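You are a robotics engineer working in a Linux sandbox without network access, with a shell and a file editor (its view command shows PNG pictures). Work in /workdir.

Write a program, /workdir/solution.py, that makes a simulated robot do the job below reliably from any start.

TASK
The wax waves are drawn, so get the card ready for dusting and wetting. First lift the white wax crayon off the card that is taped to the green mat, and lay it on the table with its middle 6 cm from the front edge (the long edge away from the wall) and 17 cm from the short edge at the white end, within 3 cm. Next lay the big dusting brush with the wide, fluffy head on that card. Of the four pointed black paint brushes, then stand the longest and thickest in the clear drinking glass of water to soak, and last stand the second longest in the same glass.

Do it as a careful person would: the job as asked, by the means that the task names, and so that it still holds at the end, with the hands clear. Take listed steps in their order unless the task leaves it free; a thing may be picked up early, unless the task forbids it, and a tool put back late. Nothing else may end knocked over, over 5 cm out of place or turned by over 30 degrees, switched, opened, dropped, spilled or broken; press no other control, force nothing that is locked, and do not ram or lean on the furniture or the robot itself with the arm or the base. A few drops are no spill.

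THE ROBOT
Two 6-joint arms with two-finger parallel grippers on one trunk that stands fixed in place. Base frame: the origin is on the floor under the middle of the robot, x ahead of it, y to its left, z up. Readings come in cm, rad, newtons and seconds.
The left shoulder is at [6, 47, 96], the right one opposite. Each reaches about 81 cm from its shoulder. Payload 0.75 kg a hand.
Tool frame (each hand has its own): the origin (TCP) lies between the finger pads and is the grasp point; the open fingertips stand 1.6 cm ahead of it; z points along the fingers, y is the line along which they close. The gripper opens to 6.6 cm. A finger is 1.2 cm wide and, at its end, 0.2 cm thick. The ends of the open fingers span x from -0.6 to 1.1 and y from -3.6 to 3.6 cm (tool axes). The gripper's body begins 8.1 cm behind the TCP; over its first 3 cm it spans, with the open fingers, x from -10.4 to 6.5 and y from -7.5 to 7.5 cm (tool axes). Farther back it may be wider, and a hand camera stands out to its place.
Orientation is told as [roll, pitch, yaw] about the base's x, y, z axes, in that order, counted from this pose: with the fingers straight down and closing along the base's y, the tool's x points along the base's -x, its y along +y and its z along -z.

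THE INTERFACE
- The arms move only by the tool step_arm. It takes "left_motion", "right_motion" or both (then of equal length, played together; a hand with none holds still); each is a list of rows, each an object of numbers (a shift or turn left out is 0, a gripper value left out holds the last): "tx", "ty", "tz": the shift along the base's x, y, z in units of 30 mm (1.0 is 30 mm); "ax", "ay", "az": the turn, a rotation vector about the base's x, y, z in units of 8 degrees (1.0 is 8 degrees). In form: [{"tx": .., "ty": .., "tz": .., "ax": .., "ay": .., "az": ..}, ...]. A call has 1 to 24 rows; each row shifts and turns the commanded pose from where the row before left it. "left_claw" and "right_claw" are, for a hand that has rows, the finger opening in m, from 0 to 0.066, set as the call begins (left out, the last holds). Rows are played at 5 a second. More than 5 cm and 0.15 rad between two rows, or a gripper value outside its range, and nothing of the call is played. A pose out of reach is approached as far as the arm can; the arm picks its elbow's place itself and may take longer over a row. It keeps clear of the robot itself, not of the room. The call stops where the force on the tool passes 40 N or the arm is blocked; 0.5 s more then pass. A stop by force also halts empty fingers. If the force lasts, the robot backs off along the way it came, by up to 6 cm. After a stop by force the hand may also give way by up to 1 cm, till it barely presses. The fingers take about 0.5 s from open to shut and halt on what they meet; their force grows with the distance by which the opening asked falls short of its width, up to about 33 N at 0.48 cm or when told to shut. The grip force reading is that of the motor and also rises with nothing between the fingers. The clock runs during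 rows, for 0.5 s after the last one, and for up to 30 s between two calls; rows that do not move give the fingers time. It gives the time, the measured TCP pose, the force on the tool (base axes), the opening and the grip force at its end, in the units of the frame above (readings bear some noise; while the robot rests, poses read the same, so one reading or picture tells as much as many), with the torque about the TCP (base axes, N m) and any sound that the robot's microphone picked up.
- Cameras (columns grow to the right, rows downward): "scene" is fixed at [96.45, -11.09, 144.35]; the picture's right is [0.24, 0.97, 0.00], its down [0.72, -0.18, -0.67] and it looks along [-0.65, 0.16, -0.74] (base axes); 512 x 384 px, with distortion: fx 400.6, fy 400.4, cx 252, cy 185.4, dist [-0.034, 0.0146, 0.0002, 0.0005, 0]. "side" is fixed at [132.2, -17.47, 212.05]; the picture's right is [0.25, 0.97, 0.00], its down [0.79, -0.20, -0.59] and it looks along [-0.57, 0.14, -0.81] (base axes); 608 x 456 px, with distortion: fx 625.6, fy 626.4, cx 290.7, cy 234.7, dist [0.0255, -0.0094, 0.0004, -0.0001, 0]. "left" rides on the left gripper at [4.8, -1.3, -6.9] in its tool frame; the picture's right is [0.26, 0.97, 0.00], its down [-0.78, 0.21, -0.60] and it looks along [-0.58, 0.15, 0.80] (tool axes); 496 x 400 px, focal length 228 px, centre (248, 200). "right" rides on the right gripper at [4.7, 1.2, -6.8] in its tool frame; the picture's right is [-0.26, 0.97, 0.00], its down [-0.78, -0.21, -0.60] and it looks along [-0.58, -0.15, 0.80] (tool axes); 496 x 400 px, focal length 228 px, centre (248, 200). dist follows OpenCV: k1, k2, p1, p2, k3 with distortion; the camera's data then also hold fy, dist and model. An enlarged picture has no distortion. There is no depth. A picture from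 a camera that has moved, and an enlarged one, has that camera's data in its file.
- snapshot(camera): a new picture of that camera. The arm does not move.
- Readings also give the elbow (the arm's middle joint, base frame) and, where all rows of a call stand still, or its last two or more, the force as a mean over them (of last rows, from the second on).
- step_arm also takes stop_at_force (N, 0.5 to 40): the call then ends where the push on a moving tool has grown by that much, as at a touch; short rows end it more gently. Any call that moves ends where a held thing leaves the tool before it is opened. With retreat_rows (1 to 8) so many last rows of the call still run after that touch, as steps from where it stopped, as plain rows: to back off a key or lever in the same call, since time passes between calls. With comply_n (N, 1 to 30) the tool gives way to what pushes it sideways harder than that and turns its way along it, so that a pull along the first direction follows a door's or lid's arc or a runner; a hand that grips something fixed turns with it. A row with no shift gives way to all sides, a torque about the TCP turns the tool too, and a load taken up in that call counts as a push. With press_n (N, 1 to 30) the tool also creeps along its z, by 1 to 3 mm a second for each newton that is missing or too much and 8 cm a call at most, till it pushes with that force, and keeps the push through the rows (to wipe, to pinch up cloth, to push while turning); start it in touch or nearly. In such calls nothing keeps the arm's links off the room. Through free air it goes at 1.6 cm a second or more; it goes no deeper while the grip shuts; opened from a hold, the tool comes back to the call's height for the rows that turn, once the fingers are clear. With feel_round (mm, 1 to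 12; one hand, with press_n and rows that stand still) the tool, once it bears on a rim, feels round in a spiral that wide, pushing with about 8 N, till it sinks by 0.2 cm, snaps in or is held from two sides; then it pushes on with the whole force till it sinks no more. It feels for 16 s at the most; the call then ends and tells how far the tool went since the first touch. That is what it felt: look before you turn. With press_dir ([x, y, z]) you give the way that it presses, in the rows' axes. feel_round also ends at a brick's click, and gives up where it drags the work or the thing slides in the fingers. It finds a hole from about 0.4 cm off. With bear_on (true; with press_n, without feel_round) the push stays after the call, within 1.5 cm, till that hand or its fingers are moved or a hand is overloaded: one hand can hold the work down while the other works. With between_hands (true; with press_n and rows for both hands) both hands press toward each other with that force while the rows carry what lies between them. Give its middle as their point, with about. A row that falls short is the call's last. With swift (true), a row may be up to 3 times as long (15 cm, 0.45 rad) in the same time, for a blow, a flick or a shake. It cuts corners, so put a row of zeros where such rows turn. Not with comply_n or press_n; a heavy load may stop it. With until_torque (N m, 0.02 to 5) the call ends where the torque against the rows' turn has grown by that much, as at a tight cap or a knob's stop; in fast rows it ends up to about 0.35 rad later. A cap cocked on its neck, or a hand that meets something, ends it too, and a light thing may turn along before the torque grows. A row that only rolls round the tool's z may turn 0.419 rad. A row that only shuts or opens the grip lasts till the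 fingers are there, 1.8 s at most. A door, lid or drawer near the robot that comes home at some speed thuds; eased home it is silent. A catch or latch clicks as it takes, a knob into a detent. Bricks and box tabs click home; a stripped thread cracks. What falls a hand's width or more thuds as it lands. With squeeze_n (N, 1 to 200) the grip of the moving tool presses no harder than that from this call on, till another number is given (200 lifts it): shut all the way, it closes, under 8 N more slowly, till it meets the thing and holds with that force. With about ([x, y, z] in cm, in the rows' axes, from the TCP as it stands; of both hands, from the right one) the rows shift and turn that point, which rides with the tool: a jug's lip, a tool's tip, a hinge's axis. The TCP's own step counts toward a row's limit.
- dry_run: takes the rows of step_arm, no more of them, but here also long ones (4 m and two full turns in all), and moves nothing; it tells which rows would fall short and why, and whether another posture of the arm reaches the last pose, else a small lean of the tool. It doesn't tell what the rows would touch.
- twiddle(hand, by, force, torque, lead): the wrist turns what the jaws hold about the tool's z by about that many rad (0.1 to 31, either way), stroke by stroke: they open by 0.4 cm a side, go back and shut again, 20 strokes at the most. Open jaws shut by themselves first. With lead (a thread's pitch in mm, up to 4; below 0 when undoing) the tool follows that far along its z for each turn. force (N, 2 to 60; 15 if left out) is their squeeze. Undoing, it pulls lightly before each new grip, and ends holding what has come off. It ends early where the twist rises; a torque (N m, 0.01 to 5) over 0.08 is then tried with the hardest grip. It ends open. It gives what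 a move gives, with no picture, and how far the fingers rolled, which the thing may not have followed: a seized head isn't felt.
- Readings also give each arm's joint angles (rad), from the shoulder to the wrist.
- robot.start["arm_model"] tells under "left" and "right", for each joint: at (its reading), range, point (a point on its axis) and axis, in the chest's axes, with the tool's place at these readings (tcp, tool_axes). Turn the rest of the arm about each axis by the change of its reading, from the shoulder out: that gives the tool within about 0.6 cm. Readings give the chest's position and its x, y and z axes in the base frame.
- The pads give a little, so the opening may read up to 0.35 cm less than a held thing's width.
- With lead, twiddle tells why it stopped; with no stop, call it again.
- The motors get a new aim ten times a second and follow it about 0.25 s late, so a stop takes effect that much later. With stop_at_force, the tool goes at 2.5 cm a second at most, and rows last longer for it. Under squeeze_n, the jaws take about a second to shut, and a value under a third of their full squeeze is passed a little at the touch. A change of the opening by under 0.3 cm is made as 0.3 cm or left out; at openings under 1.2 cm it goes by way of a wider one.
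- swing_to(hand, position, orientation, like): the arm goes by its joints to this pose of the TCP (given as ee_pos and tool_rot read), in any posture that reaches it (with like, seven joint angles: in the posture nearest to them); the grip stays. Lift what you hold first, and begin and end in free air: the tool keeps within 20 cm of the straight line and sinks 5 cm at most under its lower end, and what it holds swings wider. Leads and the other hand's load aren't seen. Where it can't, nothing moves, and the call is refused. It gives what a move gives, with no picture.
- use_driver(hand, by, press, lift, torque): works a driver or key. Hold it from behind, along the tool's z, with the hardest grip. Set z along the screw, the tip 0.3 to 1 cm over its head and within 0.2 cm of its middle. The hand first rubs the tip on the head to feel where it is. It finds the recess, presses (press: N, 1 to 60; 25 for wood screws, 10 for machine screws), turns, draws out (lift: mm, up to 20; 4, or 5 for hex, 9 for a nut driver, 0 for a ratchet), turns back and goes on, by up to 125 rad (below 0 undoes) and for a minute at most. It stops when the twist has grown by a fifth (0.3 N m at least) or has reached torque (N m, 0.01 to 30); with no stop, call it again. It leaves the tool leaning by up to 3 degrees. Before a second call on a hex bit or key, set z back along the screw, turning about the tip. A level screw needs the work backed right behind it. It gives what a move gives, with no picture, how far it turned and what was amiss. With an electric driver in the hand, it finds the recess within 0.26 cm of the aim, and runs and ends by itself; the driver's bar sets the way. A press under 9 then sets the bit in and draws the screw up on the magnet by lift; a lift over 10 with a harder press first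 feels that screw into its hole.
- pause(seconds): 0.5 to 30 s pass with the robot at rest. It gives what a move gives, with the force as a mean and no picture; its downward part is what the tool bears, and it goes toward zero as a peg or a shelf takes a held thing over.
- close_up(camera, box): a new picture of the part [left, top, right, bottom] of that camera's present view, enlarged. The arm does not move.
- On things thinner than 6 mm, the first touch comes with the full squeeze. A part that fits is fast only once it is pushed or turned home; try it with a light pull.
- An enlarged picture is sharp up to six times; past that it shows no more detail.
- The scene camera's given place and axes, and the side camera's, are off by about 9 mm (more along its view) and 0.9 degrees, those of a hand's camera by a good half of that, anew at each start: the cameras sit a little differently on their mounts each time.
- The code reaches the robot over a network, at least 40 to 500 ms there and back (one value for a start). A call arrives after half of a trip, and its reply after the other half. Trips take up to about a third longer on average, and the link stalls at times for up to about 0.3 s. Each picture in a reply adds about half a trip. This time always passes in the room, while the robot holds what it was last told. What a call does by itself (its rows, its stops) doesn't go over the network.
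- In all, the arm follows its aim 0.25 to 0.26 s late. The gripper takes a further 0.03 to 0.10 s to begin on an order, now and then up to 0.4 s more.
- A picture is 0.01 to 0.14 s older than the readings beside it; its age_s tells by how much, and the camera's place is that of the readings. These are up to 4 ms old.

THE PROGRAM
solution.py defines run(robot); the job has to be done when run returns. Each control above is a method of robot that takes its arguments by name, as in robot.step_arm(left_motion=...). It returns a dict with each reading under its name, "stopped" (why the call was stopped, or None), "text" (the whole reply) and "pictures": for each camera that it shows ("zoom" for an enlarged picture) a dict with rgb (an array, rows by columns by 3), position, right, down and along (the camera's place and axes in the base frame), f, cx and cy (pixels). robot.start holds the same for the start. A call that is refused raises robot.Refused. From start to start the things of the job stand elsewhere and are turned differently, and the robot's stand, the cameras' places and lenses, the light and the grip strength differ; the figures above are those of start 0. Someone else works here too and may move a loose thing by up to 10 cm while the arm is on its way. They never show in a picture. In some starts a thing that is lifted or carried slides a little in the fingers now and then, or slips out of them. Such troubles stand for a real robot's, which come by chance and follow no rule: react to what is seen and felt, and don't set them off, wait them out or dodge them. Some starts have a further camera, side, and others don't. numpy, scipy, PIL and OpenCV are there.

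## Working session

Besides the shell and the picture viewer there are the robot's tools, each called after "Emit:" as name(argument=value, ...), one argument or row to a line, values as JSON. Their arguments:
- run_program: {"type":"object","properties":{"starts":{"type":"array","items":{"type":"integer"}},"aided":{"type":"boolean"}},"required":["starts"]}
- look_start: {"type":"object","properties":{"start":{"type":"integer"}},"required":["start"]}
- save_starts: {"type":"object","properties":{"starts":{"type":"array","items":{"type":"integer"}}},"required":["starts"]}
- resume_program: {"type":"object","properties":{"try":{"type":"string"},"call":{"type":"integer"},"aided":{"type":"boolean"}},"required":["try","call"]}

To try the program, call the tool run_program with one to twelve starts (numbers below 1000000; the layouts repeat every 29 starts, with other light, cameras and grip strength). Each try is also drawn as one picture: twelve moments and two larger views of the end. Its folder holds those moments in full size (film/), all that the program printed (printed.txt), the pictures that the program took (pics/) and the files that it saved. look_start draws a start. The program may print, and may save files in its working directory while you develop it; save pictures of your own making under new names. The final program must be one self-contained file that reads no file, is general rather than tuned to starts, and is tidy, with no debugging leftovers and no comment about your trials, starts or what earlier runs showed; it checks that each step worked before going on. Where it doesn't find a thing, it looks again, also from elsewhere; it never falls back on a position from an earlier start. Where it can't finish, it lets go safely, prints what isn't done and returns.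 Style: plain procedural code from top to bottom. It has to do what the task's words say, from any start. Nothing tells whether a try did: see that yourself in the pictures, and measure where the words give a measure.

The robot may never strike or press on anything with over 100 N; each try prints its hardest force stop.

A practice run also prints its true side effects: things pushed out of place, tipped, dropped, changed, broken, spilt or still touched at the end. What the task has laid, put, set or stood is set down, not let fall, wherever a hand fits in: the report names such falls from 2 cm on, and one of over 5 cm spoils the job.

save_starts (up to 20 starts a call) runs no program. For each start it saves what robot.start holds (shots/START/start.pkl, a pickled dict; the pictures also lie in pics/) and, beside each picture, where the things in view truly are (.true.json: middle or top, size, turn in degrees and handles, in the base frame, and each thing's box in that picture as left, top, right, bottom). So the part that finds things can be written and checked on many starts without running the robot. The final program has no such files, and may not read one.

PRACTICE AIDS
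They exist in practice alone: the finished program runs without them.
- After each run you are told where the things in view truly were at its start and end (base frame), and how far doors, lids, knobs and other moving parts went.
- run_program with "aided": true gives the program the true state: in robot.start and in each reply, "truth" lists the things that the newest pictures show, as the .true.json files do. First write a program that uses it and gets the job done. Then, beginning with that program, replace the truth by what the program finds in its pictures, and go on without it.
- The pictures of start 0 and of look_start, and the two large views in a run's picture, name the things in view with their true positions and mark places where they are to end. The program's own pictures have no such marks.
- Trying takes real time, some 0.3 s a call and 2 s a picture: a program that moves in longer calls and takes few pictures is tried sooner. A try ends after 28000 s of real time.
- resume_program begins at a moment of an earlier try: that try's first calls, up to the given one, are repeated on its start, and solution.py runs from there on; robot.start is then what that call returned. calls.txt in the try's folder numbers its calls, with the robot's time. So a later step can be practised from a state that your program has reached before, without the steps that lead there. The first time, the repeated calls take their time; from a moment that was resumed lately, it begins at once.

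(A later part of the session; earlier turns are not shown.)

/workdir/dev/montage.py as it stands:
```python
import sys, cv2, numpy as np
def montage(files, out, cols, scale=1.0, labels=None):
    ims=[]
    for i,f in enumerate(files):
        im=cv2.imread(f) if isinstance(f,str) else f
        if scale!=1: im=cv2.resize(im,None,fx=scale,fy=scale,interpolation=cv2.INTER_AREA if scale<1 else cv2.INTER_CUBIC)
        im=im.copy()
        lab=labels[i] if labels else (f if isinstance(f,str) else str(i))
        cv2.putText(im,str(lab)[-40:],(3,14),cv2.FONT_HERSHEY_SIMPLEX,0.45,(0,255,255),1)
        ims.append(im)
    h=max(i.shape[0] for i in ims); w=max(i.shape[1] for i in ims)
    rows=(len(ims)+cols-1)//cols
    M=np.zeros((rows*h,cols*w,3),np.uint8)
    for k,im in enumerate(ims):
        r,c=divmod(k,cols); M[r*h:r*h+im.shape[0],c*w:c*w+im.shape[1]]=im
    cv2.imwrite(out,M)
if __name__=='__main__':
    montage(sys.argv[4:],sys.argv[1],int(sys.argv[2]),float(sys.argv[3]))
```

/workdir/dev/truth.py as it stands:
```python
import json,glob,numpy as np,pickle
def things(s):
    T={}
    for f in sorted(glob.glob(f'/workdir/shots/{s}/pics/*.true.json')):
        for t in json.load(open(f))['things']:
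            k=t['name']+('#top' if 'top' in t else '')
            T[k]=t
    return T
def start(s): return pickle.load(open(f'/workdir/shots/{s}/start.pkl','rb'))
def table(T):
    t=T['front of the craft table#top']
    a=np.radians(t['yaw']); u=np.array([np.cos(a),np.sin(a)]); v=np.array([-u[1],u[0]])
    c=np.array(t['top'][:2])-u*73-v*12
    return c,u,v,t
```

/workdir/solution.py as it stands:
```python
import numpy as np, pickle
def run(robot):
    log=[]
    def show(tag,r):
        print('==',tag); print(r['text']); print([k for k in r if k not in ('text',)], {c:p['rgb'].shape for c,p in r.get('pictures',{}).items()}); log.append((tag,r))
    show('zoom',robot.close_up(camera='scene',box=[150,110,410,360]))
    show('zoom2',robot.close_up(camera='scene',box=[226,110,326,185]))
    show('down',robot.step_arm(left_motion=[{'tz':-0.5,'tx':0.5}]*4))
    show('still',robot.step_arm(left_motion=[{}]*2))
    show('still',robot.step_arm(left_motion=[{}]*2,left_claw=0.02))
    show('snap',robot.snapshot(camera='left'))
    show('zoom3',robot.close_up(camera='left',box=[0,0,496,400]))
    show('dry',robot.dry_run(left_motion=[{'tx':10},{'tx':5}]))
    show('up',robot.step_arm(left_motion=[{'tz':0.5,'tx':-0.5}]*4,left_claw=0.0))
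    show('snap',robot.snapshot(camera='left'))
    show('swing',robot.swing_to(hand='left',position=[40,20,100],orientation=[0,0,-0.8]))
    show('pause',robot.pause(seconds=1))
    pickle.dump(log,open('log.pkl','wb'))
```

View /workdir/dev/m1.png

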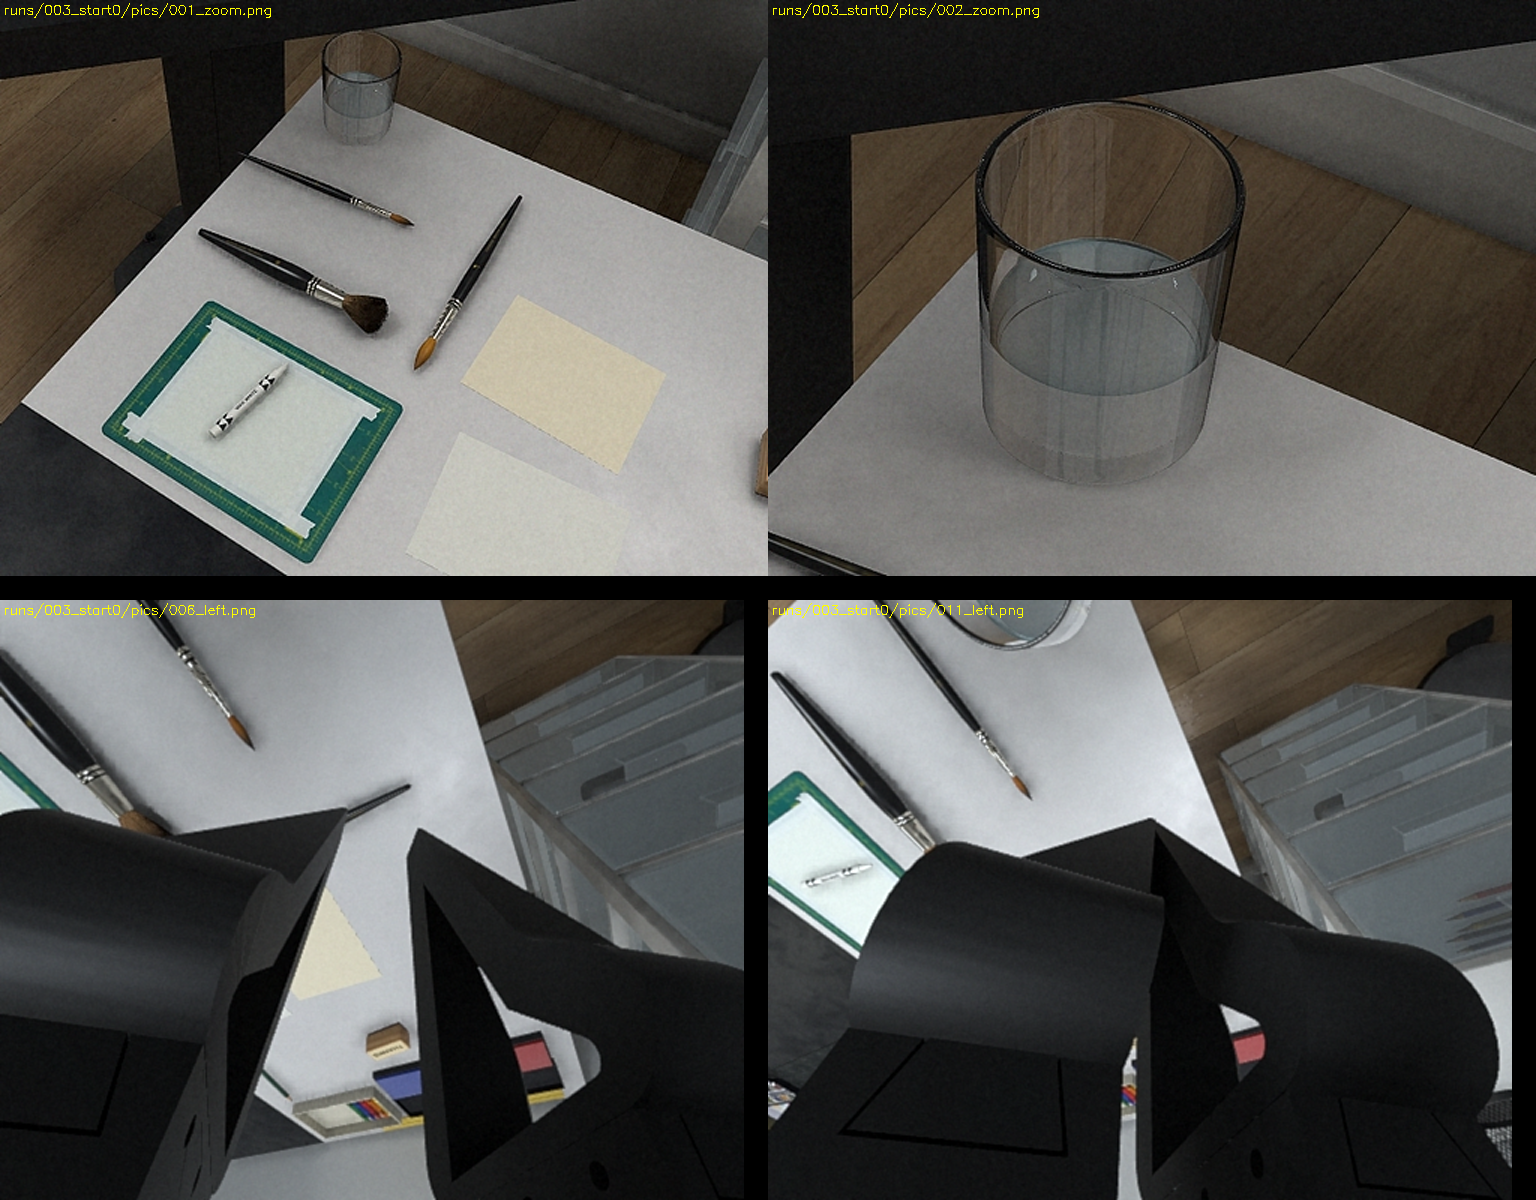

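View /workdir/runs/003_start0/film.png

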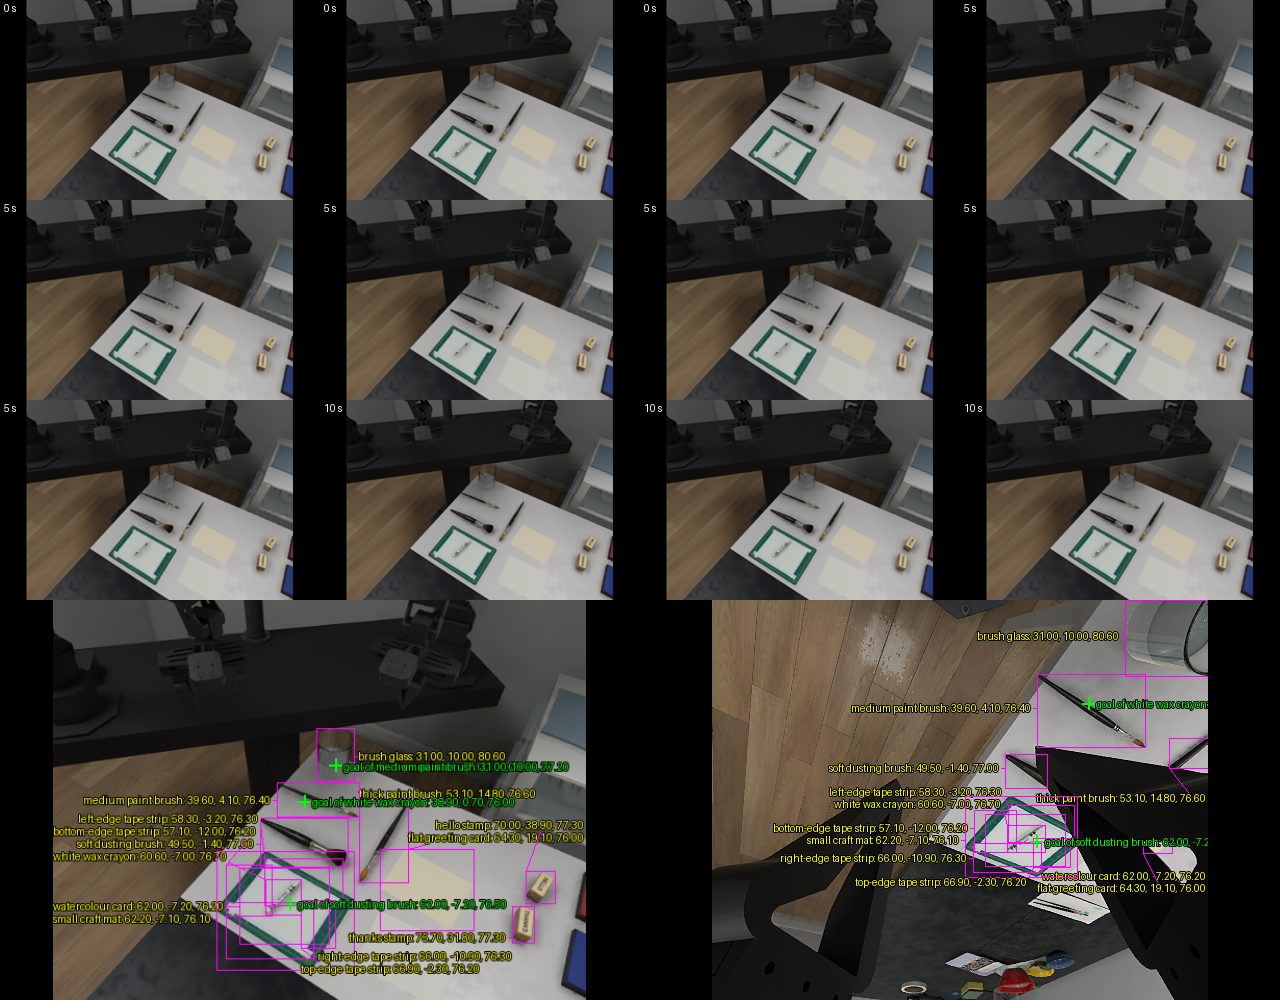

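```bash
cd /workdir; python3 dev/montage.py dev/m1.png 3 1 shots/{0,2,8,10,14,20}/pics/000_side.png; python3 - <<'E'
import sys; sys.path.insert(0,'dev')
from truth import *
for s in range(40):
    d=start(s); p=d['pictures']
    print(s, d['left_ee_pos'], np.round(d['left_tool_rot'],1), d['right_ee_pos'], np.round(d['right_tool_rot'],1), p['scene']['position'], p['scene']['f'], p['scene']['rgb'].shape[:2], p['scene'].get('model'), p['side']['position'], p['left']['f'])
T=things(20); print({k:(v.get('centre'),v['yaw']) for k,v in T.items()})
for s in range(29):
    T=things(s)
    for n in ['fine paint brush','thin paint brush','narrow brush towel']:
        if n in T and s<14: print(s,T[n])
E
```

```text
0 [37.0, 19.58, 100.57] [0. 0. 0.] [32.59, -13.93, 99.46] [-0.  0.  0.] [ 96.45 -11.09 144.35] 400.6 (384, 512) radial [132.2  -17.47 212.05] 227.6
1 [32.9, 13.1, 98.75] [0. 0. 0.] [39.47, -13.74, 95.77] [-0.  0.  0.] [102.5  -22.99 133.36] 436.5 (384, 512) radial [ 82.37 -84.52 152.97] 227.6
2 [33.24, 12.26, 104.94] [ 0.  0. -0.] [40.29, -22.88, 99.63] [-0.  0.  0.] [ 78.38 -33.24 143.23] 436.3 (384, 512) radial [ 58.68  39.85 148.34] 227.6
3 [32.97, 12.83, 100.29] [0. 0. 0.] [32.85, -13.25, 100.26] [-0.  0.  0.] [ 89.56 -19.07 148.73] 406.0 (384, 512) radial [ 40.02  65.26 127.44] 227.6
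4 [27.5, 9.25, 106.78] [0. 0. 0.] [26.17, -12.47, 108.48] [-0.  0.  0.] [ 73.42 -17.89 151.19] 430.4 (384, 512) radial [-14.02 -50.27 138.32] 227.6
5 [27.06, 10.5, 106.24] [ 0.  0. -0.] [37.07, -19.46, 102.87] [-0.  0.  0.] [ 80.03  -8.75 144.61] 465.9 (384, 512) radial [-20.55 -45.49 136.02] 227.6
6 [32.49, 14.11, 102.47] [ 0.  0. -0.] [30.72, -17.57, 105.94] [-0.  0.  0.] [ 86.73 -10.35 136.36] 484.0 (384, 512) radial [ 43.53 -62.83 136.33] 227.6
7 [27.24, 9.84, 106.09] [ 0.  0. -0.] [40.87, -23.74, 103.13] [-0.  0.  0.] [ 91.27  -6.86 131.51] 507.7 (384, 512) radial [ -7.94 -32.58 153.73] 227.6
8 [27.47, 9.37, 107.88] [ 0.  0. -0.] [32.95, -12.88, 99.94] [-0.  0.  0.] [ 74.    84.59 147.66] 509.4 (384, 512) radial [-16.23  52.2  130.41] 227.6
9 [33.08, 12.68, 103.81] [ 0.  0. -0.] [32.92, -12.93, 102.29] [-0.  0.  0.] [ 77.34  -5.58 148.93] 440.8 (384, 512) radial [-14.05  43.83 135.63] 227.6
10 [32.19, 14.77, 104.59] [0. 0. 0.] [41.8, -76.7, 98.13] [ 0.  0. -0.] [ 46.06 -99.87 151.51] 509.4 (384, 512) radial [112.9  -49.13 151.34] 227.6
11 [32.68, 13.59, 102.01] [0. 0. 0.] [31.55, -16.18, 103.86] [-0.  0.  0.] [ 87.74 -22.82 132.9 ] 457.9 (384, 512) radial [ 31.74 -67.39 132.92] 227.6
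12 [35.55, 22.07, 102.73] [ 0.  0. -0.] [33.19, -12.31, 104.18] [-0.  0.  0.] [ 84.61 -57.47 175.89] 509.4 (384, 512) radial [ 88.02  31.9  149.51] 227.6
13 [33.26, 12.08, 102.11] [ 0.  0. -0.] [44.73, -27.45, 98.61] [-0.  0.  0.] [ 80.98  -9.03 153.37] 387.0 (384, 512) radial [ -3.42 -35.76 153.45] 227.6
14 [27.4, 9.42, 106.23] [0. 0. 0.] [38.13, -23.68, 102.19] [-0.  0.  0.] [ 62.02  63.25 180.  ] 509.4 (384, 512) radial [ 82.07 -23.13 152.98] 227.6
15 [36.91, 19.71, 103.88] [ 0.  0. -0.] [33.02, -12.68, 100.66] [-0.  0.  0.] [ 88.46 -22.38 148.4 ] 417.9 (384, 512) radial [ 85.75  37.95 138.89] 227.6
16 [37.3, 18.99, 101.09] [0. 0. 0.] [32.7, -13.63, 104.75] [-0.  0.  0.] [ 97.81   9.6  142.26] 410.2 (384, 512) radial [ 59.64 -79.41 168.75] 227.6
17 [34.02, 9.71, 100.6] [ 0.  0. -0.] [35.29, -22.4, 99.75] [-0.  0.  0.] [ 85.41  -1.7  141.97] 462.3 (384, 512) radial [-17.8  -51.49 131.17] 227.6
18 [32.96, 12.9, 98.83] [ 0.  0. -0.] [32.71, -13.58, 106.23] [-0.  0.  0.] [ 82.99 -25.14 151.51] 438.8 (384, 512) radial [ 67.49  37.17 151.52] 227.6
19 [35.83, 21.56, 106.05] [0. 0. 0.] [33.43, -11.66, 104.87] [-0.  0.  0.] [117.71 -12.06 172.46] 509.4 (384, 512) radial [ 69.    42.37 146.79] 227.6
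20 [32.71, 13.71, 106.18] [0. 0. 0.] [32.27, -14.52, 104.79] [-0.  0. -0.] [ 35.8  -69.21 129.55] 504.5 (384, 512) radial [ 91.85   5.39 130.3 ] 227.6
21 [37.57, 18.35, 101.09] [0. 0. 0.] [42.19, -76.42, 98.38] [0. 0. 0.] [105.81  -8.62 161.36] 397.1 (384, 512) radial [ 82.91 -80.26 158.02] 227.6
22 [32.74, 13.47, 99.89] [0. 0. 0.] [32.38, -14.39, 103.37] [-0.  0.  0.] [ 7.5010e+01 -1.0000e-02  1.4987e+02] 457.4 (384, 512) radial [-16.58 -52.82 129.24] 227.6
23 [35.65, 21.83, 100.11] [ 0.  0. -0.] [38.47, -16.2, 98.15] [-0.  0.  0.] [ 90.25  -9.88 151.72] 404.6 (384, 512) radial [ -6.78  53.82 179.13] 227.6
24 [26.75, 11.39, 108.48] [ 0.  0. -0.] [26.85, -11.07, 107.59] [-0.  0.  0.] [ 59.52 -59.67 132.29] 427.0 (384, 512) radial [ 83.54  74.06 150.46] 227.6
25 [27.85, 8.02, 105.61] [ 0.  0. -0.] [38.16, -22.82, 99.89] [-0.  0.  0.] [ 79.18  -4.59 147.11] 509.4 (384, 512) radial [-14.93 -39.84 145.13] 227.6
26 [32.58, 13.9, 102.27] [ 0.  0. -0.] [31.43, -16.24, 104.87] [-0.  0.  0.] [ 70.76 -53.04 128.35] 461.5 (384, 512) radial [ 88.32  18.59 128.36] 227.6
27 [27.63, 8.73, 106.03] [ 0.  0. -0.] [37.34, -18.86, 102.8] [-0.  0.  0.] [ 78.39  30.16 137.19] 451.3 (384, 512) radial [ 75.28 -36.98 139.4 ] 227.6
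28 [26.37, 12.11, 108.02] [ 0.  0. -0.] [33.71, -10.9, 105.04] [-0.  0.  0.] [104.71  -8.12 136.2 ] 403.8 (384, 512) radial [ 98.07 -72.78 156.36] 227.6
29 [36.5, 20.49, 104.28] [0. 0. 0.] [33.39, -11.85, 103.75] [-0.  0.  0.] [ 98.53 -16.09 140.96] 410.5 (384, 512) radial [ 51.14 -63.11 135.3 ] 227.6
30 [32.54, 14.02, 102.12] [0. 0. 0.] [27.45, -9.57, 106.55] [-0.  0.  0.] [ 93.54  -7.01 147.62] 394.4 (384, 512) radial [ 38.33 -51.2  147.72] 227.6
31 [33.23, 12.26, 99.43] [ 0.  0. -0.] [32.31, -14.36, 101.77] [-0.  0.  0.] [ 73.87  38.4  139.33] 447.1 (384, 512) radial [ 72.57 -45.64 139.34] 227.6
32 [32.71, 13.59, 104.27] [0. 0. 0.] [32.65, -13.74, 104.96] [-0.  0.  0.] [ 87.05 -43.24 137.13] 470.2 (384, 512) radial [ 40.59  56.14 140.83] 227.6
33 [33.74, 10.77, 101.48] [0. 0. 0.] [40.47, -25.67, 104.29] [-0.  0.  0.] [ 84.17 -19.53 137.99] 461.0 (384, 512) radial [ -6.01 -44.66 147.3 ] 227.6
34 [34.12, 9.65, 103.16] [ 0.  0. -0.] [41.48, -25.77, 103.05] [-0.  0.  0.] [ 73.26 -14.38 150.83] 452.5 (384, 512) radial [ 41.05  78.3  162.93] 227.6
35 [33.62, 11.11, 103.01] [ 0.  0. -0.] [32.18, -14.62, 101.61] [-0.  0.  0.] [ 86.88  19.38 129.91] 504.8 (384, 512) radial [ 49.58 -65.19 129.93] 227.6
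36 [32.82, 13.25, 106.04] [ 0.  0. -0.] [31.41, -16.41, 105.59] [-0.  0.  0.] [ 27.7  -66.93 133.72] 509.4 (384, 512) radial [ 68.57  42.57 136.43] 227.6
37 [33.05, 12.73, 99.99] [ 0.  0. -0.] [37.98, -17.46, 99.22] [-0.  0.  0.] [ 72.83  12.09 152.06] 463.5 (384, 512) radial [ -5.61  38.32 150.68] 227.6
38 [34.37, 8.62, 101.85] [ 0.  0. -0.] [30.62, -17.71, 108.28] [-0.  0.  0.] [ 88.11 -36.83 179.28] 509.4 (384, 512) radial [ -5.39  38.9  147.61] 227.6
39 [38.37, 16.57, 98.24] [0. 0. 0.] [32.58, -13.78, 100.15] [-0.  0.  0.] [100.71   8.3  139.37] 414.8 (384, 512) radial [ 92.66 -79.99 152.34] 227.6
{'white wax crayon': ([37.9, -17.8, 76.7], 79.0), 'soft dusting brush': ([31.0, -5.1, 77.0], 0.0), 'watercolour card': ([38.8, -18.9, 76.2], -90.0), 'thick paint brush': ([48.9, 5.8, 76.6], -94.0), 'brush glass#top': (None, 66.0), 'medium paint brush': ([35.6, -0.4, 76.4], -3.0), 'brush glass': ([35.8, 12.2, 80.6], 66.0), 'bottom-edge tape strip': ([31.8, -18.9, 76.2], -90.0), 'left-edge tape strip': ([39.0, -13.5, 76.3], 180.0), 'small craft mat': ([39.0, -19.0, 76.1], -90.0), 'right-edge tape strip': ([38.9, -24.4, 76.3], -180.0), 'top-edge tape strip': ([45.7, -18.9, 76.2], -90.0), 'practice card': ([61.0, -16.0, 76.0], -86.0), 'flat greeting card': ([59.0, -2.0, 76.0], -93.0), 'fine paint brush': ([62.2, -32.7, 76.3], 4.0)}
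2 {'name': 'fine paint brush', 'centre': [62.2, -32.6, 76.3], 'size': [16.2, 0.4, 0.4], 'yaw': 4.0, 'tilt': 0, 'foot_top_z': [76.0, 76.6], 'box': [-28, 226, 52, 270]}
2 {'name': 'thin paint brush', 'centre': [64.2, -33.5, 76.4], 'size': [18.2, 0.6, 0.6], 'yaw': 7.0, 'tilt': 0, 'foot_top_z': [76.0, 76.8], 'box': [-28, 223, 43, 267]}
5 {'name': 'fine paint brush', 'centre': [62.2, -32.7, 76.3], 'size': [16.2, 0.4, 0.4], 'yaw': 4.0, 'tilt': 0, 'foot_top_z': [76.0, 76.6], 'box': [599, 325, 610, 347]}
6 {'name': 'fine paint brush', 'centre': [62.2, -32.7, 76.3], 'size': [16.2, 0.4, 0.4], 'yaw': 4.0, 'tilt': 0, 'foot_top_z': [76.0, 76.6]}
7 {'name': 'fine paint brush', 'centre': [62.2, -32.6, 76.3], 'size': [16.2, 0.4, 0.4], 'yaw': 4.0, 'tilt': 0, 'foot_top_z': [76.0, 76.6], 'box': [587, 302, 610, 347]}
7 {'name': 'thin paint brush', 'centre': [64.2, -33.5, 76.4], 'size': [18.2, 0.6, 0.6], 'yaw': 7.0, 'tilt': 0, 'foot_top_z': [76.0, 76.8], 'box': [601, 323, 610, 347]}
7 {'name': 'narrow brush towel', 'centre': [66.1, -32.2, 76.0], 'corners': [[77.7, -35.9, 76.2], [77.5, -28.0, 76.1], [54.6, -28.4, 76.0], [54.8, -36.4, 76.0]], 'top_z': 76.2, 'own_corners': [[54.6, -28.4, 76.0], [54.8, -36.4, 76.0], [77.7, -35.9, 76.2], [77.5, -28.0, 76.1]], 'lies_open': 1.0, 'box': [558, 247, 610, 354]}
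8 {'name': 'fine paint brush', 'centre': [62.2, -32.7, 76.3], 'size': [16.2, 0.4, 0.4], 'yaw': 4.0, 'tilt': 0, 'foot_top_z': [76.0, 76.6], 'box': [221, 141, 285, 162]}
9 {'name': 'fine paint brush', 'centre': [62.2, -32.6, 76.3], 'size': [16.2, 0.4, 0.4], 'yaw': 4.0, 'tilt': 0, 'foot_top_z': [76.0, 76.6], 'box': [256, 113, 321, 140]}
11 {'name': 'fine paint brush', 'centre': [62.2, -32.6, 76.3], 'size': [16.2, 0.4, 0.4], 'yaw': 4.0, 'tilt': 0, 'foot_top_z': [76.0, 76.6]}
13 {'name': 'fine paint brush', 'centre': [62.2, -32.6, 76.3], 'size': [16.2, 0.4, 0.4], 'yaw': 4.0, 'tilt': 0, 'foot_top_z': [76.0, 76.6], 'box': [562, 301, 593, 348]}
13 {'name': 'thin paint brush', 'centre': [64.2, -33.5, 76.4], 'size': [18.2, 0.6, 0.6], 'yaw': 7.0, 'tilt': 0, 'foot_top_z': [76.0, 76.8], 'box': [580, 309, 594, 336]}
```

View /workdir/dev/m1.png

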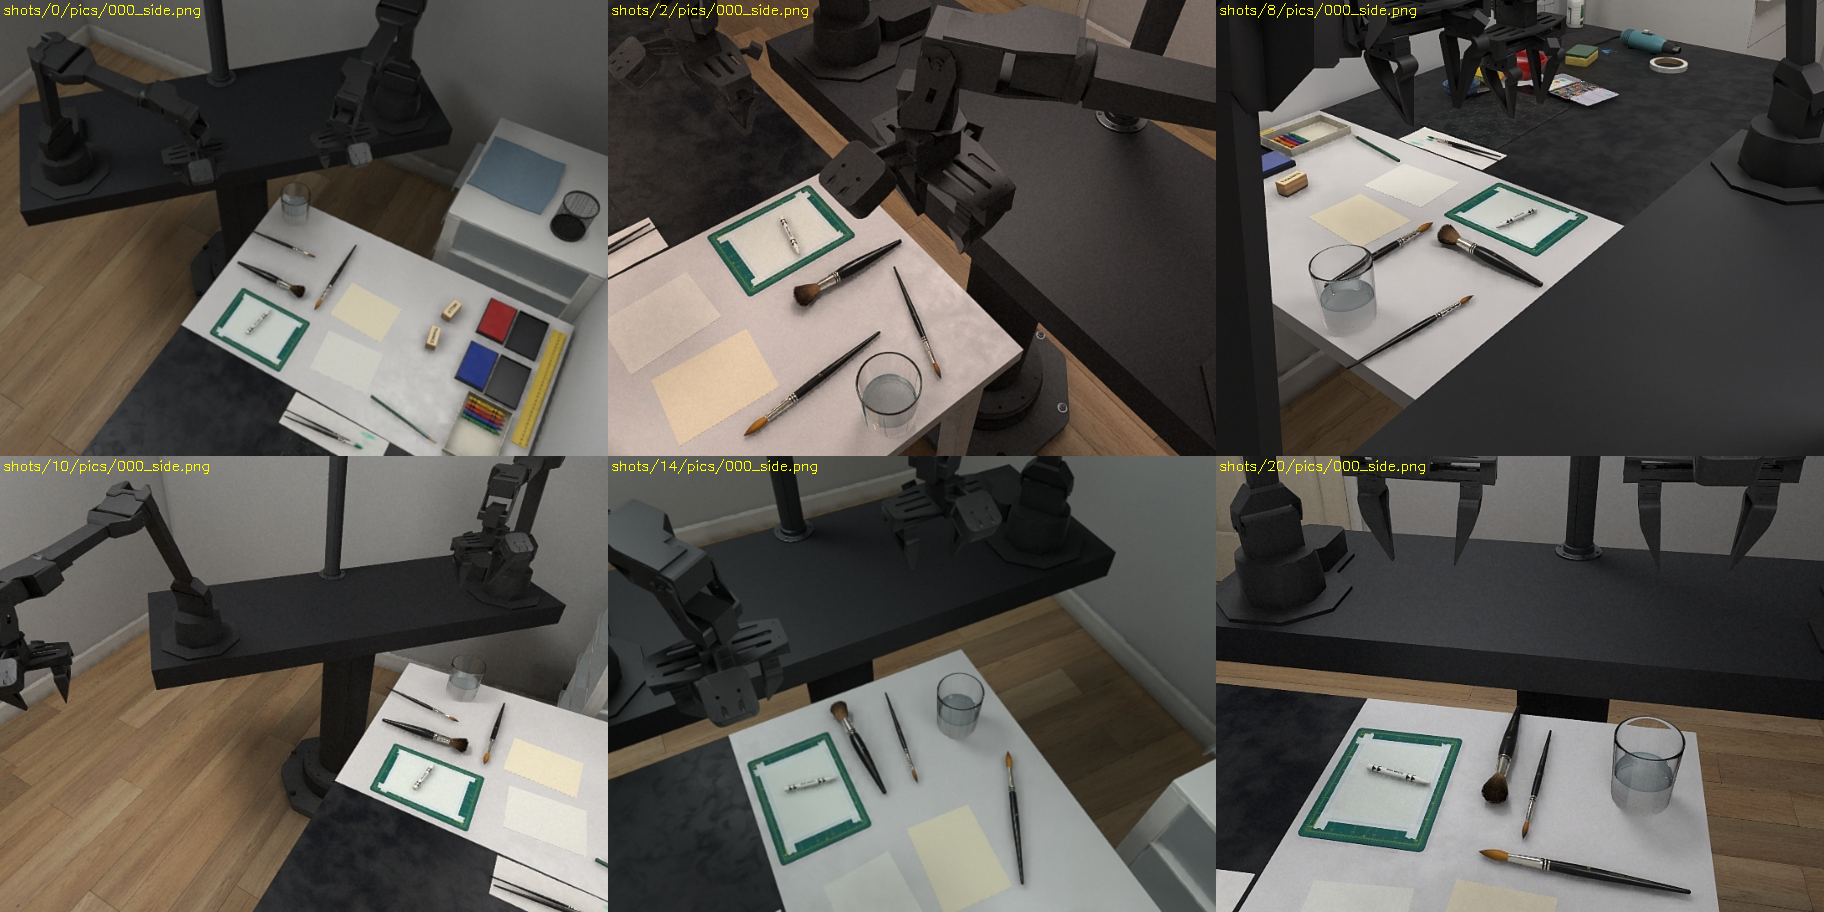

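```bash
cd /workdir; cat > dev/base0.py <<'E'
import numpy as np, cv2, pickle, time
from scipy.spatial.transform import Rotation as Rot
R0=np.diag([-1.,1.,-1.])
def rotvec(v): return Rot.from_rotvec(v).as_matrix()
def logrot(R): return Rot.from_matrix(R).as_rotvec()
def pose_of(r,h): return np.array(r[h+'_ee_pos']), Rot.from_euler('xyz',r[h+'_tool_rot']).as_matrix()@R0
def tool(yaw,lean=0,az=0):
    R=rotvec([0,0,yaw])@R0
    return rotvec(lean*np.array([np.sin(az),-np.cos(az),0]))@R
def rows_to(p,R,p1,R1,step=2.5,turn=0.12):
    w=logrot(R1@R.T); d=p1-p
    n=int(max(1,np.ceil(np.linalg.norm(d)/step),np.ceil(np.linalg.norm(w)/turn)))
    a=w/n/np.radians(8); t=d/n/3
    return [dict(tx=t[0],ty=t[1],tz=t[2],ax=a[0],ay=a[1],az=a[2]) for _ in range(n)]
def play(robot,h,rows,**k):
    for i in range(0,len(rows),24):
        r=robot.step_arm(**{h+'_motion':[{a:float(b) for a,b in x.items()} for x in rows[i:i+24]]},**k)
        if r['stopped']: print('stopped',r['stopped']); break
    return r
E
cat dev/base0.py > solution.py; cat >> solution.py <<'E'
def run(robot):
    rng=np.random.default_rng(1)
    r=robot.start
    cmd={h:pose_of(r,h) for h in ('left','right')}
    log=[]
    def go(h,p,R):
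        rr=play(robot,h,rows_to(*cmd[h],np.array(p,float),R)+[{}]*2); cmd[h]=(np.array(p,float),R); return rr
    park={'left':([32,42,104],tool(0)),'right':([32,-42,104],tool(0))}
    for h in park: go(h,*park[h])
    scene=robot.snapshot(camera='scene')
    for h,sg in (('left',1),('right',-1)):
        for i in range(16):
            while True:
                p=np.array([rng.uniform(34,56),rng.uniform(-18,16),rng.uniform(90,100)])
                d=p[:2]-[6,47*sg]; az=np.arctan2(d[1],d[0])
                R=tool(az+rng.uniform(-1.6,1.6),rng.uniform(0,0.6),az+rng.uniform(-1.5,1.5))
                w=p-20*R[:,2]
                if np.linalg.norm(w-[6,47*sg,96])<58: break
            rr=go(h,p,R)
            s=robot.snapshot(camera=h)
            log.append(dict(h=h,cmd=cmd[h],r={k:v for k,v in rr.items() if k not in('truth','pictures')},pic=s['pictures'][h],truth=s['truth']))
        go(h,*park[h])
    pickle.dump(dict(log=log,start=robot.start,scene=scene),open('log.pkl','wb'))
E
```

```text
(no output)
```

Emit:
run_program(
  starts=[2,3,31,32],
  aided=true,
)

```text
start 2: the program ran to its end; ended at 125 s after 69 calls; force stops 0; side effects: none; picture: runs/004_start2/film.png
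truly, at the start (base frame, cm): white wax crayon middle [37.9, -17.8, 76.7], turned 79.0 degrees; front of the craft table top [35.5, -55.0, 76.0], turned -90.0 degrees; soft dusting brush middle [34.0, -6.0, 77.0], turned 0.0 degrees; watercolour card middle [38.8, -18.9, 76.2], turned -90.0 degrees; thick paint brush middle [48.1, 6.3, 76.6], turned 4.0 degrees; brush glass top [42.5, 15.7, 77.2], turned -175.0 degrees; medium paint brush middle [31.2, 7.0, 76.4], turned 72.0 degrees; right-edge tape strip middle [38.9, -24.4, 76.3], turned -179.0 degrees; small craft mat middle [39.0, -19.0, 76.1], turned -90.0 degrees; top-edge tape strip middle [45.7, -18.9, 76.2], turned -90.0 degrees; bottom-edge tape strip middle [31.8, -18.9, 76.2], turned -90.0 degrees; left-edge tape strip middle [39.0, -13.5, 76.3], turned 180.0 degrees; brush glass middle [42.5, 15.7, 80.6], turned -175.0 degrees; practice card middle [61.0, -16.0, 76.0], turned -86.0 degrees; fine paint brush middle [62.2, -32.6, 76.3], turned 4.0 degrees; thin paint brush middle [64.2, -33.5, 76.4], turned 7.0 degrees
truly, at the end (base frame, cm): white wax crayon middle [37.9, -17.8, 76.7], turned 79.0 degrees; front of the craft table top [35.5, -55.0, 76.0], turned -90.0 degrees; soft dusting brush middle [34.0, -6.0, 77.0], turned 0.0 degrees; watercolour card middle [38.8, -18.9, 76.2], turned -90.0 degrees; thick paint brush middle [48.1, 6.3, 76.6], turned 4.0 degrees; brush glass top [42.5, 15.7, 77.2], turned -175.0 degrees; medium paint brush middle [31.2, 7.0, 76.4], turned 72.0 degrees; right-edge tape strip middle [38.9, -24.4, 76.3], turned -179.0 degrees; bottom-edge tape strip middle [31.8, -18.9, 76.2], turned -90.0 degrees; small craft mat middle [39.0, -19.0, 76.1], turned -90.0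 degrees; brush glass middle [42.5, 15.7, 80.6], turned -175.0 degrees; top-edge tape strip middle [45.7, -18.9, 76.2], turned -90.0 degrees; left-edge tape strip middle [39.0, -13.5, 76.3], turned 180.0 degrees; fine paint brush middle [62.2, -32.6, 76.3], turned 4.0 degrees; thin paint brush middle [64.2, -33.5, 76.4], turned 7.0 degrees

start 3: the program ran to its end; ended at 122 s after 69 calls; force stops 0; side effects: none; picture: runs/004_start3/film.png
truly, at the start (base frame, cm): white wax crayon middle [60.6, -7.0, 76.7], turned 124.0 degrees; front of the craft table top [85.2, -35.0, 76.0], turned -45.0 degrees; soft dusting brush middle [49.5, -1.4, 77.0], turned 45.0 degrees; watercolour card middle [62.0, -7.2, 76.2], turned -45.0 degrees; thick paint brush middle [53.1, 14.8, 76.6], turned -45.0 degrees; brush glass top [38.3, 14.7, 77.2], turned 54.0 degrees; medium paint brush middle [40.9, 5.7, 76.4], turned 49.0 degrees; brush glass middle [38.3, 14.7, 80.6], turned 54.0 degrees; bottom-edge tape strip middle [57.1, -12.0, 76.2], turned -45.0 degrees; left-edge tape strip middle [58.3, -3.2, 76.3], turned -135.0 degrees; small craft mat middle [62.2, -7.1, 76.1], turned -45.0 degrees; flat greeting card middle [64.3, 19.1, 76.0], turned -48.0 degrees; right-edge tape strip middle [66.0, -10.9, 76.3], turned -134.0 degrees; top-edge tape strip middle [66.9, -2.3, 76.2], turned -45.0 degrees
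truly, at the end (base frame, cm): white wax crayon middle [60.6, -7.0, 76.7], turned 124.0 degrees; front of the craft table top [85.2, -35.0, 76.0], turned -45.0 degrees; soft dusting brush middle [49.5, -1.4, 77.0], turned 45.0 degrees; watercolour card middle [62.0, -7.2, 76.2], turned -45.0 degrees; thick paint brush middle [53.1, 14.8, 76.6], turned -45.0 degrees; medium paint brush middle [40.9, 5.7, 76.4], turned 49.0 degrees; wiping cloth middle [41.8, 67.0, 88.3], its own corners [[27.5, 67.3, 88.3], [41.0, 52.9, 88.3], [55.5, 66.5, 88.4], [42.0, 80.9, 88.3]], 100% lying open; brush glass middle [38.3, 14.7, 80.6], turned 54.0 degrees; top drawer middle [47.8, 71.8, 77.1], slid to 0.0 (shut 0.0, open 30.4)
truly, parts that move: top drawer slides from 0 (shut) to 304 (open) mm: 0 at the start, 0 to 0 on the way, 0 at the end

start 31: the program ran to its end; ended at 132 s after 69 calls; force stops 0; side effects: none; picture: runs/004_start31/film.png
truly, at the start (base frame, cm): white wax crayon middle [37.9, -17.8, 76.7], turned 79.0 degrees; front of the craft table top [35.5, -55.0, 76.0], turned -90.0 degrees; soft dusting brush middle [34.0, -6.0, 77.0], turned 0.0 degrees; watercolour card middle [38.8, -18.9, 76.2], turned -90.0 degrees; thick paint brush middle [48.1, 6.3, 76.6], turned 4.0 degrees; brush glass top [42.5, 15.7, 77.2], turned -175.0 degrees; medium paint brush middle [31.2, 7.0, 76.4], turned 72.0 degrees; brush glass middle [42.5, 15.7, 80.6], turned -175.0 degrees; bottom-edge tape strip middle [31.8, -18.9, 76.2], turned -90.0 degrees; left-edge tape strip middle [39.0, -13.5, 76.3], turned 180.0 degrees; small craft mat middle [39.0, -19.0, 76.1], turned -90.0 degrees; right-edge tape strip middle [38.9, -24.4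, 76.3], turned -180.0 degrees; top-edge tape strip middle [45.7, -18.9, 76.2], turned -90.0 degrees; flat greeting card middle [59.0, -2.0, 76.0], turned -93.0 degrees; practice card middle [61.0, -16.0, 76.0], turned -86.0 degrees; fine paint brush middle [62.2, -32.7, 76.3], turned 4.0 degrees
truly, at the end (base frame, cm): white wax crayon middle [37.9, -17.8, 76.7], turned 79.0 degrees; front of the craft table top [35.5, -55.0, 76.0], turned -90.0 degrees; soft dusting brush middle [34.0, -6.0, 77.0], turned 0.0 degrees; watercolour card middle [38.8, -18.9, 76.2], turned -90.0 degrees; thick paint brush middle [48.1, 6.3, 76.6], turned 4.0 degrees; medium paint brush middle [31.2, 7.0, 76.4], turned 72.0 degrees; right-edge tape strip middle [38.9, -24.4, 76.3], turned -180.0 degrees; bottom-edge tape strip middle [31.8, -18.9, 76.2], turned -90.0 degrees; small craft mat middle [39.0, -19.0, 76.1], turned -90.0 degrees; brush glass middle [42.5, 15.7, 80.6], turned -175.0 degrees; top-edge tape strip middle [45.7, -18.9, 76.2], turned -90.0 degrees; left-edge tape strip middle [39.0, -13.5, 76.3], turned 180.0 degrees; fine paint brush middle [62.2, -32.7, 76.3], turned 4.0 degrees; thin paint brush middle [64.2, -33.5, 76.4], turned 7.0 degrees; narrow brush towel middle [66.1, -32.2, 76.0], its own corners [[54.6, -28.4, 76.0], [54.8, -36.4, 76.0], [77.7, -35.9, 76.2], [77.5, -28.0, 76.1]], 100% lying open

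start 32: the program ran to its end; ended at 150 s after 69 calls; force stops 0; side effects: none; picture: runs/004_start32/film.png
truly, at the start (base frame, cm): white wax crayon middle [60.6, -7.0, 76.7], turned 124.0 degrees; front of the craft table top [85.2, -35.0, 76.0], turned -45.0 degrees; soft dusting brush middle [49.5, -1.4, 77.0], turned 45.0 degrees; watercolour card middle [62.0, -7.2, 76.2], turned -45.0 degrees; thick paint brush middle [53.1, 14.8, 76.6], turned -45.0 degrees; brush glass top [38.3, 14.7, 77.2], turned 54.0 degrees; medium paint brush middle [40.9, 5.7, 76.4], turned 49.0 degrees; brush glass middle [38.3, 14.7, 80.6], turned 54.0 degrees; bottom-edge tape strip middle [57.1, -12.0, 76.2], turned -45.0 degrees; left-edge tape strip middle [58.3, -3.2, 76.3], turned -135.0 degrees; small craft mat middle [62.2, -7.1, 76.1], turned -45.0 degrees; flat greeting card middle [64.3, 19.1, 76.0], turned -48.0 degrees; right-edge tape strip middle [66.0, -10.9, 76.3], turned -134.0 degrees
truly, at the end (base frame, cm): white wax crayon middle [60.6, -7.0, 76.7], turned 124.0 degrees; front of the craft table top [85.2, -35.0, 76.0], turned -45.0 degrees; soft dusting brush middle [49.5, -1.4, 77.0], turned 45.0 degrees; watercolour card middle [62.0, -7.2, 76.2], turned -45.0 degrees; thick paint brush middle [53.1, 14.8, 76.6], turned -45.0 degrees; brush glass top [38.3, 14.7, 77.2], turned 54.0 degrees; medium paint brush middle [40.9, 5.7, 76.4], turned 49.0 degrees; wiping cloth middle [41.8, 67.0, 88.3], its own corners [[27.5, 67.3, 88.3], [41.0, 52.9, 88.3], [55.5, 66.5, 88.4], [42.0, 80.9, 88.3]], 100% lying open; brush glass middle [38.3, 14.7, 80.6], turned 54.0 degrees; red colouring pencil middle [38.3, 66.6, 74.1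], turned -48.0 degrees; yellow colouring pencil middle [41.4, 69.7, 74.1], turned -42.0 degrees; pen pot middle [60.8, 70.7, 92.9], turned -45.0 degrees; top drawer middle [47.8, 71.8, 77.1], slid to 0.0 (shut 0.0, open 30.4); brown colouring pencil middle [43.8, 70.4, 74.1], turned -48.0 degrees
truly, parts that move: top drawer slides from 0 (shut) to 304 (open) mm: 0 at the start, 0 to 0 on the way, 0 at the end
```

```bash
cd /workdir; cat > dev/boxfit.py <<'E'
import numpy as np, pickle, sys
from scipy.optimize import least_squares
sys.path.insert(0,'/workdir/dev')
from base0 import *
def camR(p): return np.array([p['right'],p['down'],p['along']]).T
def proj(p,P,pos=None,R=None):
    R=camR(p) if R is None else R; pos=p['position'] if pos is None else pos
    q=(P-pos)@R; x=q[...,0]/q[...,2]; y=q[...,1]/q[...,2]
    if 'dist' in p:
        k1,k2,p1,p2,k3=p['dist']; r2=x*x+y*y; s=1+k1*r2+k2*r2*r2+k3*r2**3
        x,y=x*s+2*p1*x*y+p2*(r2+2*x*x), y*s+p1*(r2+2*y*y)+2*p2*x*y
    return np.stack([p['cx']+p['f']*x,p['cy']+p.get('fy',p['f'])*y],-1)
def corners(t):
    s=np.array(t['size'])/2
    c=np.array([[a,b,d] for a in(-1,1) for b in(-1,1) for d in(-1,1)])*s
    return np.array(t['centre'])+c@rotvec([0,0,np.radians(t['yaw'])]).T
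USE=('white wax crayon','watercolour card','small craft mat','flat greeting card','practice card','hello stamp','brush glass','thick paint brush','medium paint brush','thanks stamp','soft dusting brush','fine paint brush','thin paint brush','left-edge tape strip','right-edge tape strip','top-edge tape strip','bottom-edge tape strip')
def fit(p,things):
    T=[t for t in things if t['name'] in USE and 'box' in t and 'centre' in t]
    R0c=camR(p)
    def res(x):
        out=[]
        for t in T:
            uv=proj(p,corners(t),p['position']+x[:3],rotvec(x[3:])@R0c)
            out+=list(np.r_[uv.min(0),uv.max(0)]-t['box'])
        return np.array(out)
    if len(T)<3: return None
    s=least_squares(res,np.zeros(6),loss='soft_l1',x_scale=[1,1,1,.02,.02,.02])
    return s.x,res(s.x),T
if __name__=='__main__':
    import json
    d=pickle.load(open('shots/0/start.pkl','rb'))
    for c in ['scene','left','right']:
        x,r,T=fit(d['pictures'][c],json.load(open(f'shots/0/pics/000_{c}.true.json'))['things'])
        print(c,np.round(x[:3],2),np.round(np.degrees(x[3:]),2))
        for t,e in zip(T,r.reshape(-1,4)): print('  ',t['name'],np.round(e,1))
    L=pickle.load(open('runs/004_start2/log.pkl','rb'))
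    print(str(L['log'][0]['truth'])[:900])
E
python3 dev/boxfit.py
```

```text
scene [ 2.44  0.57 -0.1 ] [0.5  1.27 0.72]
   white wax crayon [-0.6 -1.7  2.  -0.4]
   soft dusting brush [-3.3 -6.8  1.9  5.8]
   watercolour card [-3.9 -2.9  4.6  4.9]
   thick paint brush [-3.4 -0.5  1.3  2.9]
   medium paint brush [0.3 1.2 0.6 4.9]
   brush glass [-5.9 -0.9  5.   8.2]
   bottom-edge tape strip [ 2.  -6.5  7.   0.9]
   left-edge tape strip [0.2 1.1 0.2 0.1]
   flat greeting card [-0.8 -0.3 -1.1 -1.7]
   small craft mat [-0.5  0.4  0.2  0.4]
   right-edge tape strip [ 0.2 -0.1 -0.2 -1.1]
   top-edge tape strip [-1.7 -0.8  0.1  0.4]
   hello stamp [-0.9 -1.   0.1  0.3]
left [0.37 4.56 6.06] [-7.48  4.33  2.81]
   soft dusting brush [27.4 12.3 61.2 60.1]
   watercolour card [-28.1 -66.6  44.1   1.6]
   thick paint brush [ 0.5 -1.3 -9.7 -2. ]
   medium paint brush [ 8.  -2.3  3.8  3.5]
   brush glass [ -1.6 -54.5  -0.8  21.6]
   flat greeting card [ 1.6 -3.1 -6.9 -3.9]
   small craft mat [-0.9  1.6 81.9 10.4]
   hello stamp [ -8.5   0.7 -10.    0.2]
right [-1.49 -4.97  7.57] [6.62 5.48 3.56]
   white wax crayon [ 1.9 -1.9 -0.4 -0.1]
   soft dusting brush [ 0.3 -2.6 50.2 32.3]
   watercolour card [ 0.  -4.3 -0.8  3.1]
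   thick paint brush [-81.3  -3.2 -16.9  60.3]
   medium paint brush [ -0.9  18.5 -19.7  11.7]
   brush glass [-28.3  -0.8  14.3  32. ]
   bottom-edge tape strip [ 5.3 -7.2  8.8 -0.5]
   left-edge tape strip [ 3.1  0.1 -2.8  0.7]
   flat greeting card [-39.3 -50.6   8.3   0.4]
   small craft mat [ 4.4 -0.3  3.2  0.9]
   right-edge tape strip [ 4.6 -0.8 -1.5  0.5]
   top-edge tape strip [-2.3 -0.8 -4.5  0.7]
[{'name': 'white wax crayon', 'centre': [37.9, -17.8, 76.7], 'size': [8.8, 0.8, 0.8], 'yaw': 79.0, 'tilt': 0, 'foot_top_z': [76.2, 77.1]}, {'name': 'front of the craft table', 'top': [35.5, -55.0, 76.0], 'size': [146.0, 24.0], 'yaw': -90.0}, {'name': 'soft dusting brush', 'centre': [34.0, -6.0, 77.0], 'size': [19.8, 3.1, 3.1], 'yaw': 0.0, 'tilt': 3, 'foot_top_z': [74.9, 79.2]}, {'name': 'watercolour card', 'centre': [38.8, -18.9, 76.2], 'size': [10.8, 14.0, 0.0], 'yaw': -90.0, 'tilt': 0, 'foot_top_z': [76.2, 76.2]}, {'name': 'thick paint brush', 'centre': [48.1, 6.3, 76.6], 'size': [22.5, 1.1, 1.1], 'yaw': 4.0, 'tilt': 0, 'foot_top_z': [75.9, 77.2]}, {'name': 'brush glass', 'top': [42.5, 15.7, 77.2], 'size': [4.9, 4.9], 'yaw': -175.0}, {'name': 'medium paint brush', 'centre': [31.2, 7.0, 76.4], 'size': [20.0, 0.9, 0.9], 'yaw': 72.0, 'tilt': 1, 'foot_top_z': [75.9, 77.0]}, {'name': 'brush
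```

```bash
cd /workdir; python3 - <<'E'
import sys; sys.path.insert(0,'dev')
from montage import montage
import pickle
L=pickle.load(open('runs/004_start2/log.pkl','rb'))['log']
montage([L[i]['pic']['rgb'][...,::-1] for i in (0,1,2,3,4,5,16,17,18,19,20,21)],'dev/m1.png',4,0.9)
import numpy as np
from base0 import *
for s in (2,3):
  L=pickle.load(open(f'runs/004_start{s}/log.pkl','rb'))['log']
  for e in L[::3]:
    p,R=pose_of(e['r'],e['h'])
    print(e['h'],np.round(e['cmd'][0],1),np.round(p-e['cmd'][0],2),np.round(np.degrees(logrot(R@e['cmd'][1].T)),1),e['r'][e['h']+'_mean force'])
E
```

```text
left [45.3 14.3 91.4] [-0.41  0.41  0.27] [ 0.4 -0.2  0.1] [-11.25, 9.84, 0.02]
left [37.3  9.9 96.8] [-0.18 -0.08 -1.17] [ 1.2  1.  -0.3] [13.06, -17.87, 1.2]
left [36.3  3.5 93.8] [-0.22  0.09 -1.63] [ 1.2  1.2 -0.1] [11.07, -14.07, -2.5]
left [38.4 15.6 97.6] [-0.27 -0.11 -0.76] [ 0.7  2.6 -0.3] [13.13, -11.32, 0.59]
left [35.7 14.7 95.4] [ 0.03  0.05 -0.91] [ 0.7  1.  -0. ] [10.96, -11.91, -0.85]
left [40.1  0.7 95.6] [-0.13  0.24 -1.48] [0.9 2.1 0.2] [-3.4, 5.2, -5.01]
right [ 42.  -16.   96.4] [-0.23 -0.07  0.17] [-1.  -0.6  0.2] [-14.59, -13.43, -5.06]
right [37.8 -1.5 93.8] [-0.07 -0.16 -0.17] [0.4 1.4 0.3] [-12.58, -23.25, -4.97]
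right [38.5 -6.  95.4] [-0.17 -0.09 -0.06] [0.5 0.1 0.3] [-16.74, -19.22, -6.09]
right [ 36.  -10.9  99.9] [ 0.24  0.09 -1.14] [-0.8  2.1  0.1] [10.28, 19.15, 2.68]
right [ 34.4 -12.4  93.1] [ 0.08  0.15 -1.04] [-0.1  0.7  0.1] [12.05, 13.39, -1.9]
left [45.3 14.3 91.4] [-0.24  0.38  0.09] [ 0.5 -0.3  0.2] [-11.93, 10.37, -0.54]
left [37.3  9.9 96.8] [-0.07 -0.19 -1.1 ] [ 0.8  0.7 -0.3] [12.46, -17.61, 2.11]
left [36.3  3.5 93.8] [ 0.01 -0.09 -1.4 ] [0.8 1.1 0.1] [9.86, -12.0, -2.65]
left [38.4 15.6 97.6] [-0.07 -0.24 -0.76] [ 0.5  2.4 -0.5] [12.47, -11.17, 0.87]
left [35.7 14.7 95.4] [ 0.12 -0.17 -0.76] [ 0.6  0.5 -0.1] [10.85, -11.46, -0.8]
left [40.1  0.7 95.6] [-0.05  0.08 -1.05] [ 0.7  1.8 -0.1] [-7.13, 10.13, -5.62]
right [ 42.  -16.   96.4] [-0.33 -0.12  0.08] [-0.4 -0.7  0.1] [-15.42, -13.19, -5.13]
right [37.8 -1.5 93.8] [-0.05 -0.25 -0.19] [0.4 1.5 0. ] [-12.72, -23.63, -5.26]
right [38.5 -6.  95.4] [-0.24 -0.14 -0.05] [0.6 0.4 0.4] [-16.93, -19.3, -6.34]
right [ 36.  -10.9  99.9] [ 0.18 -0.02 -1.15] [-1.   2.4 -0. ] [10.6, 19.51, 2.48]
right [ 34.4 -12.4  93.1] [ 0.07 -0.01 -0.9 ] [-0.2  1.3  0.2] [12.19, 13.98, -2.26]
```

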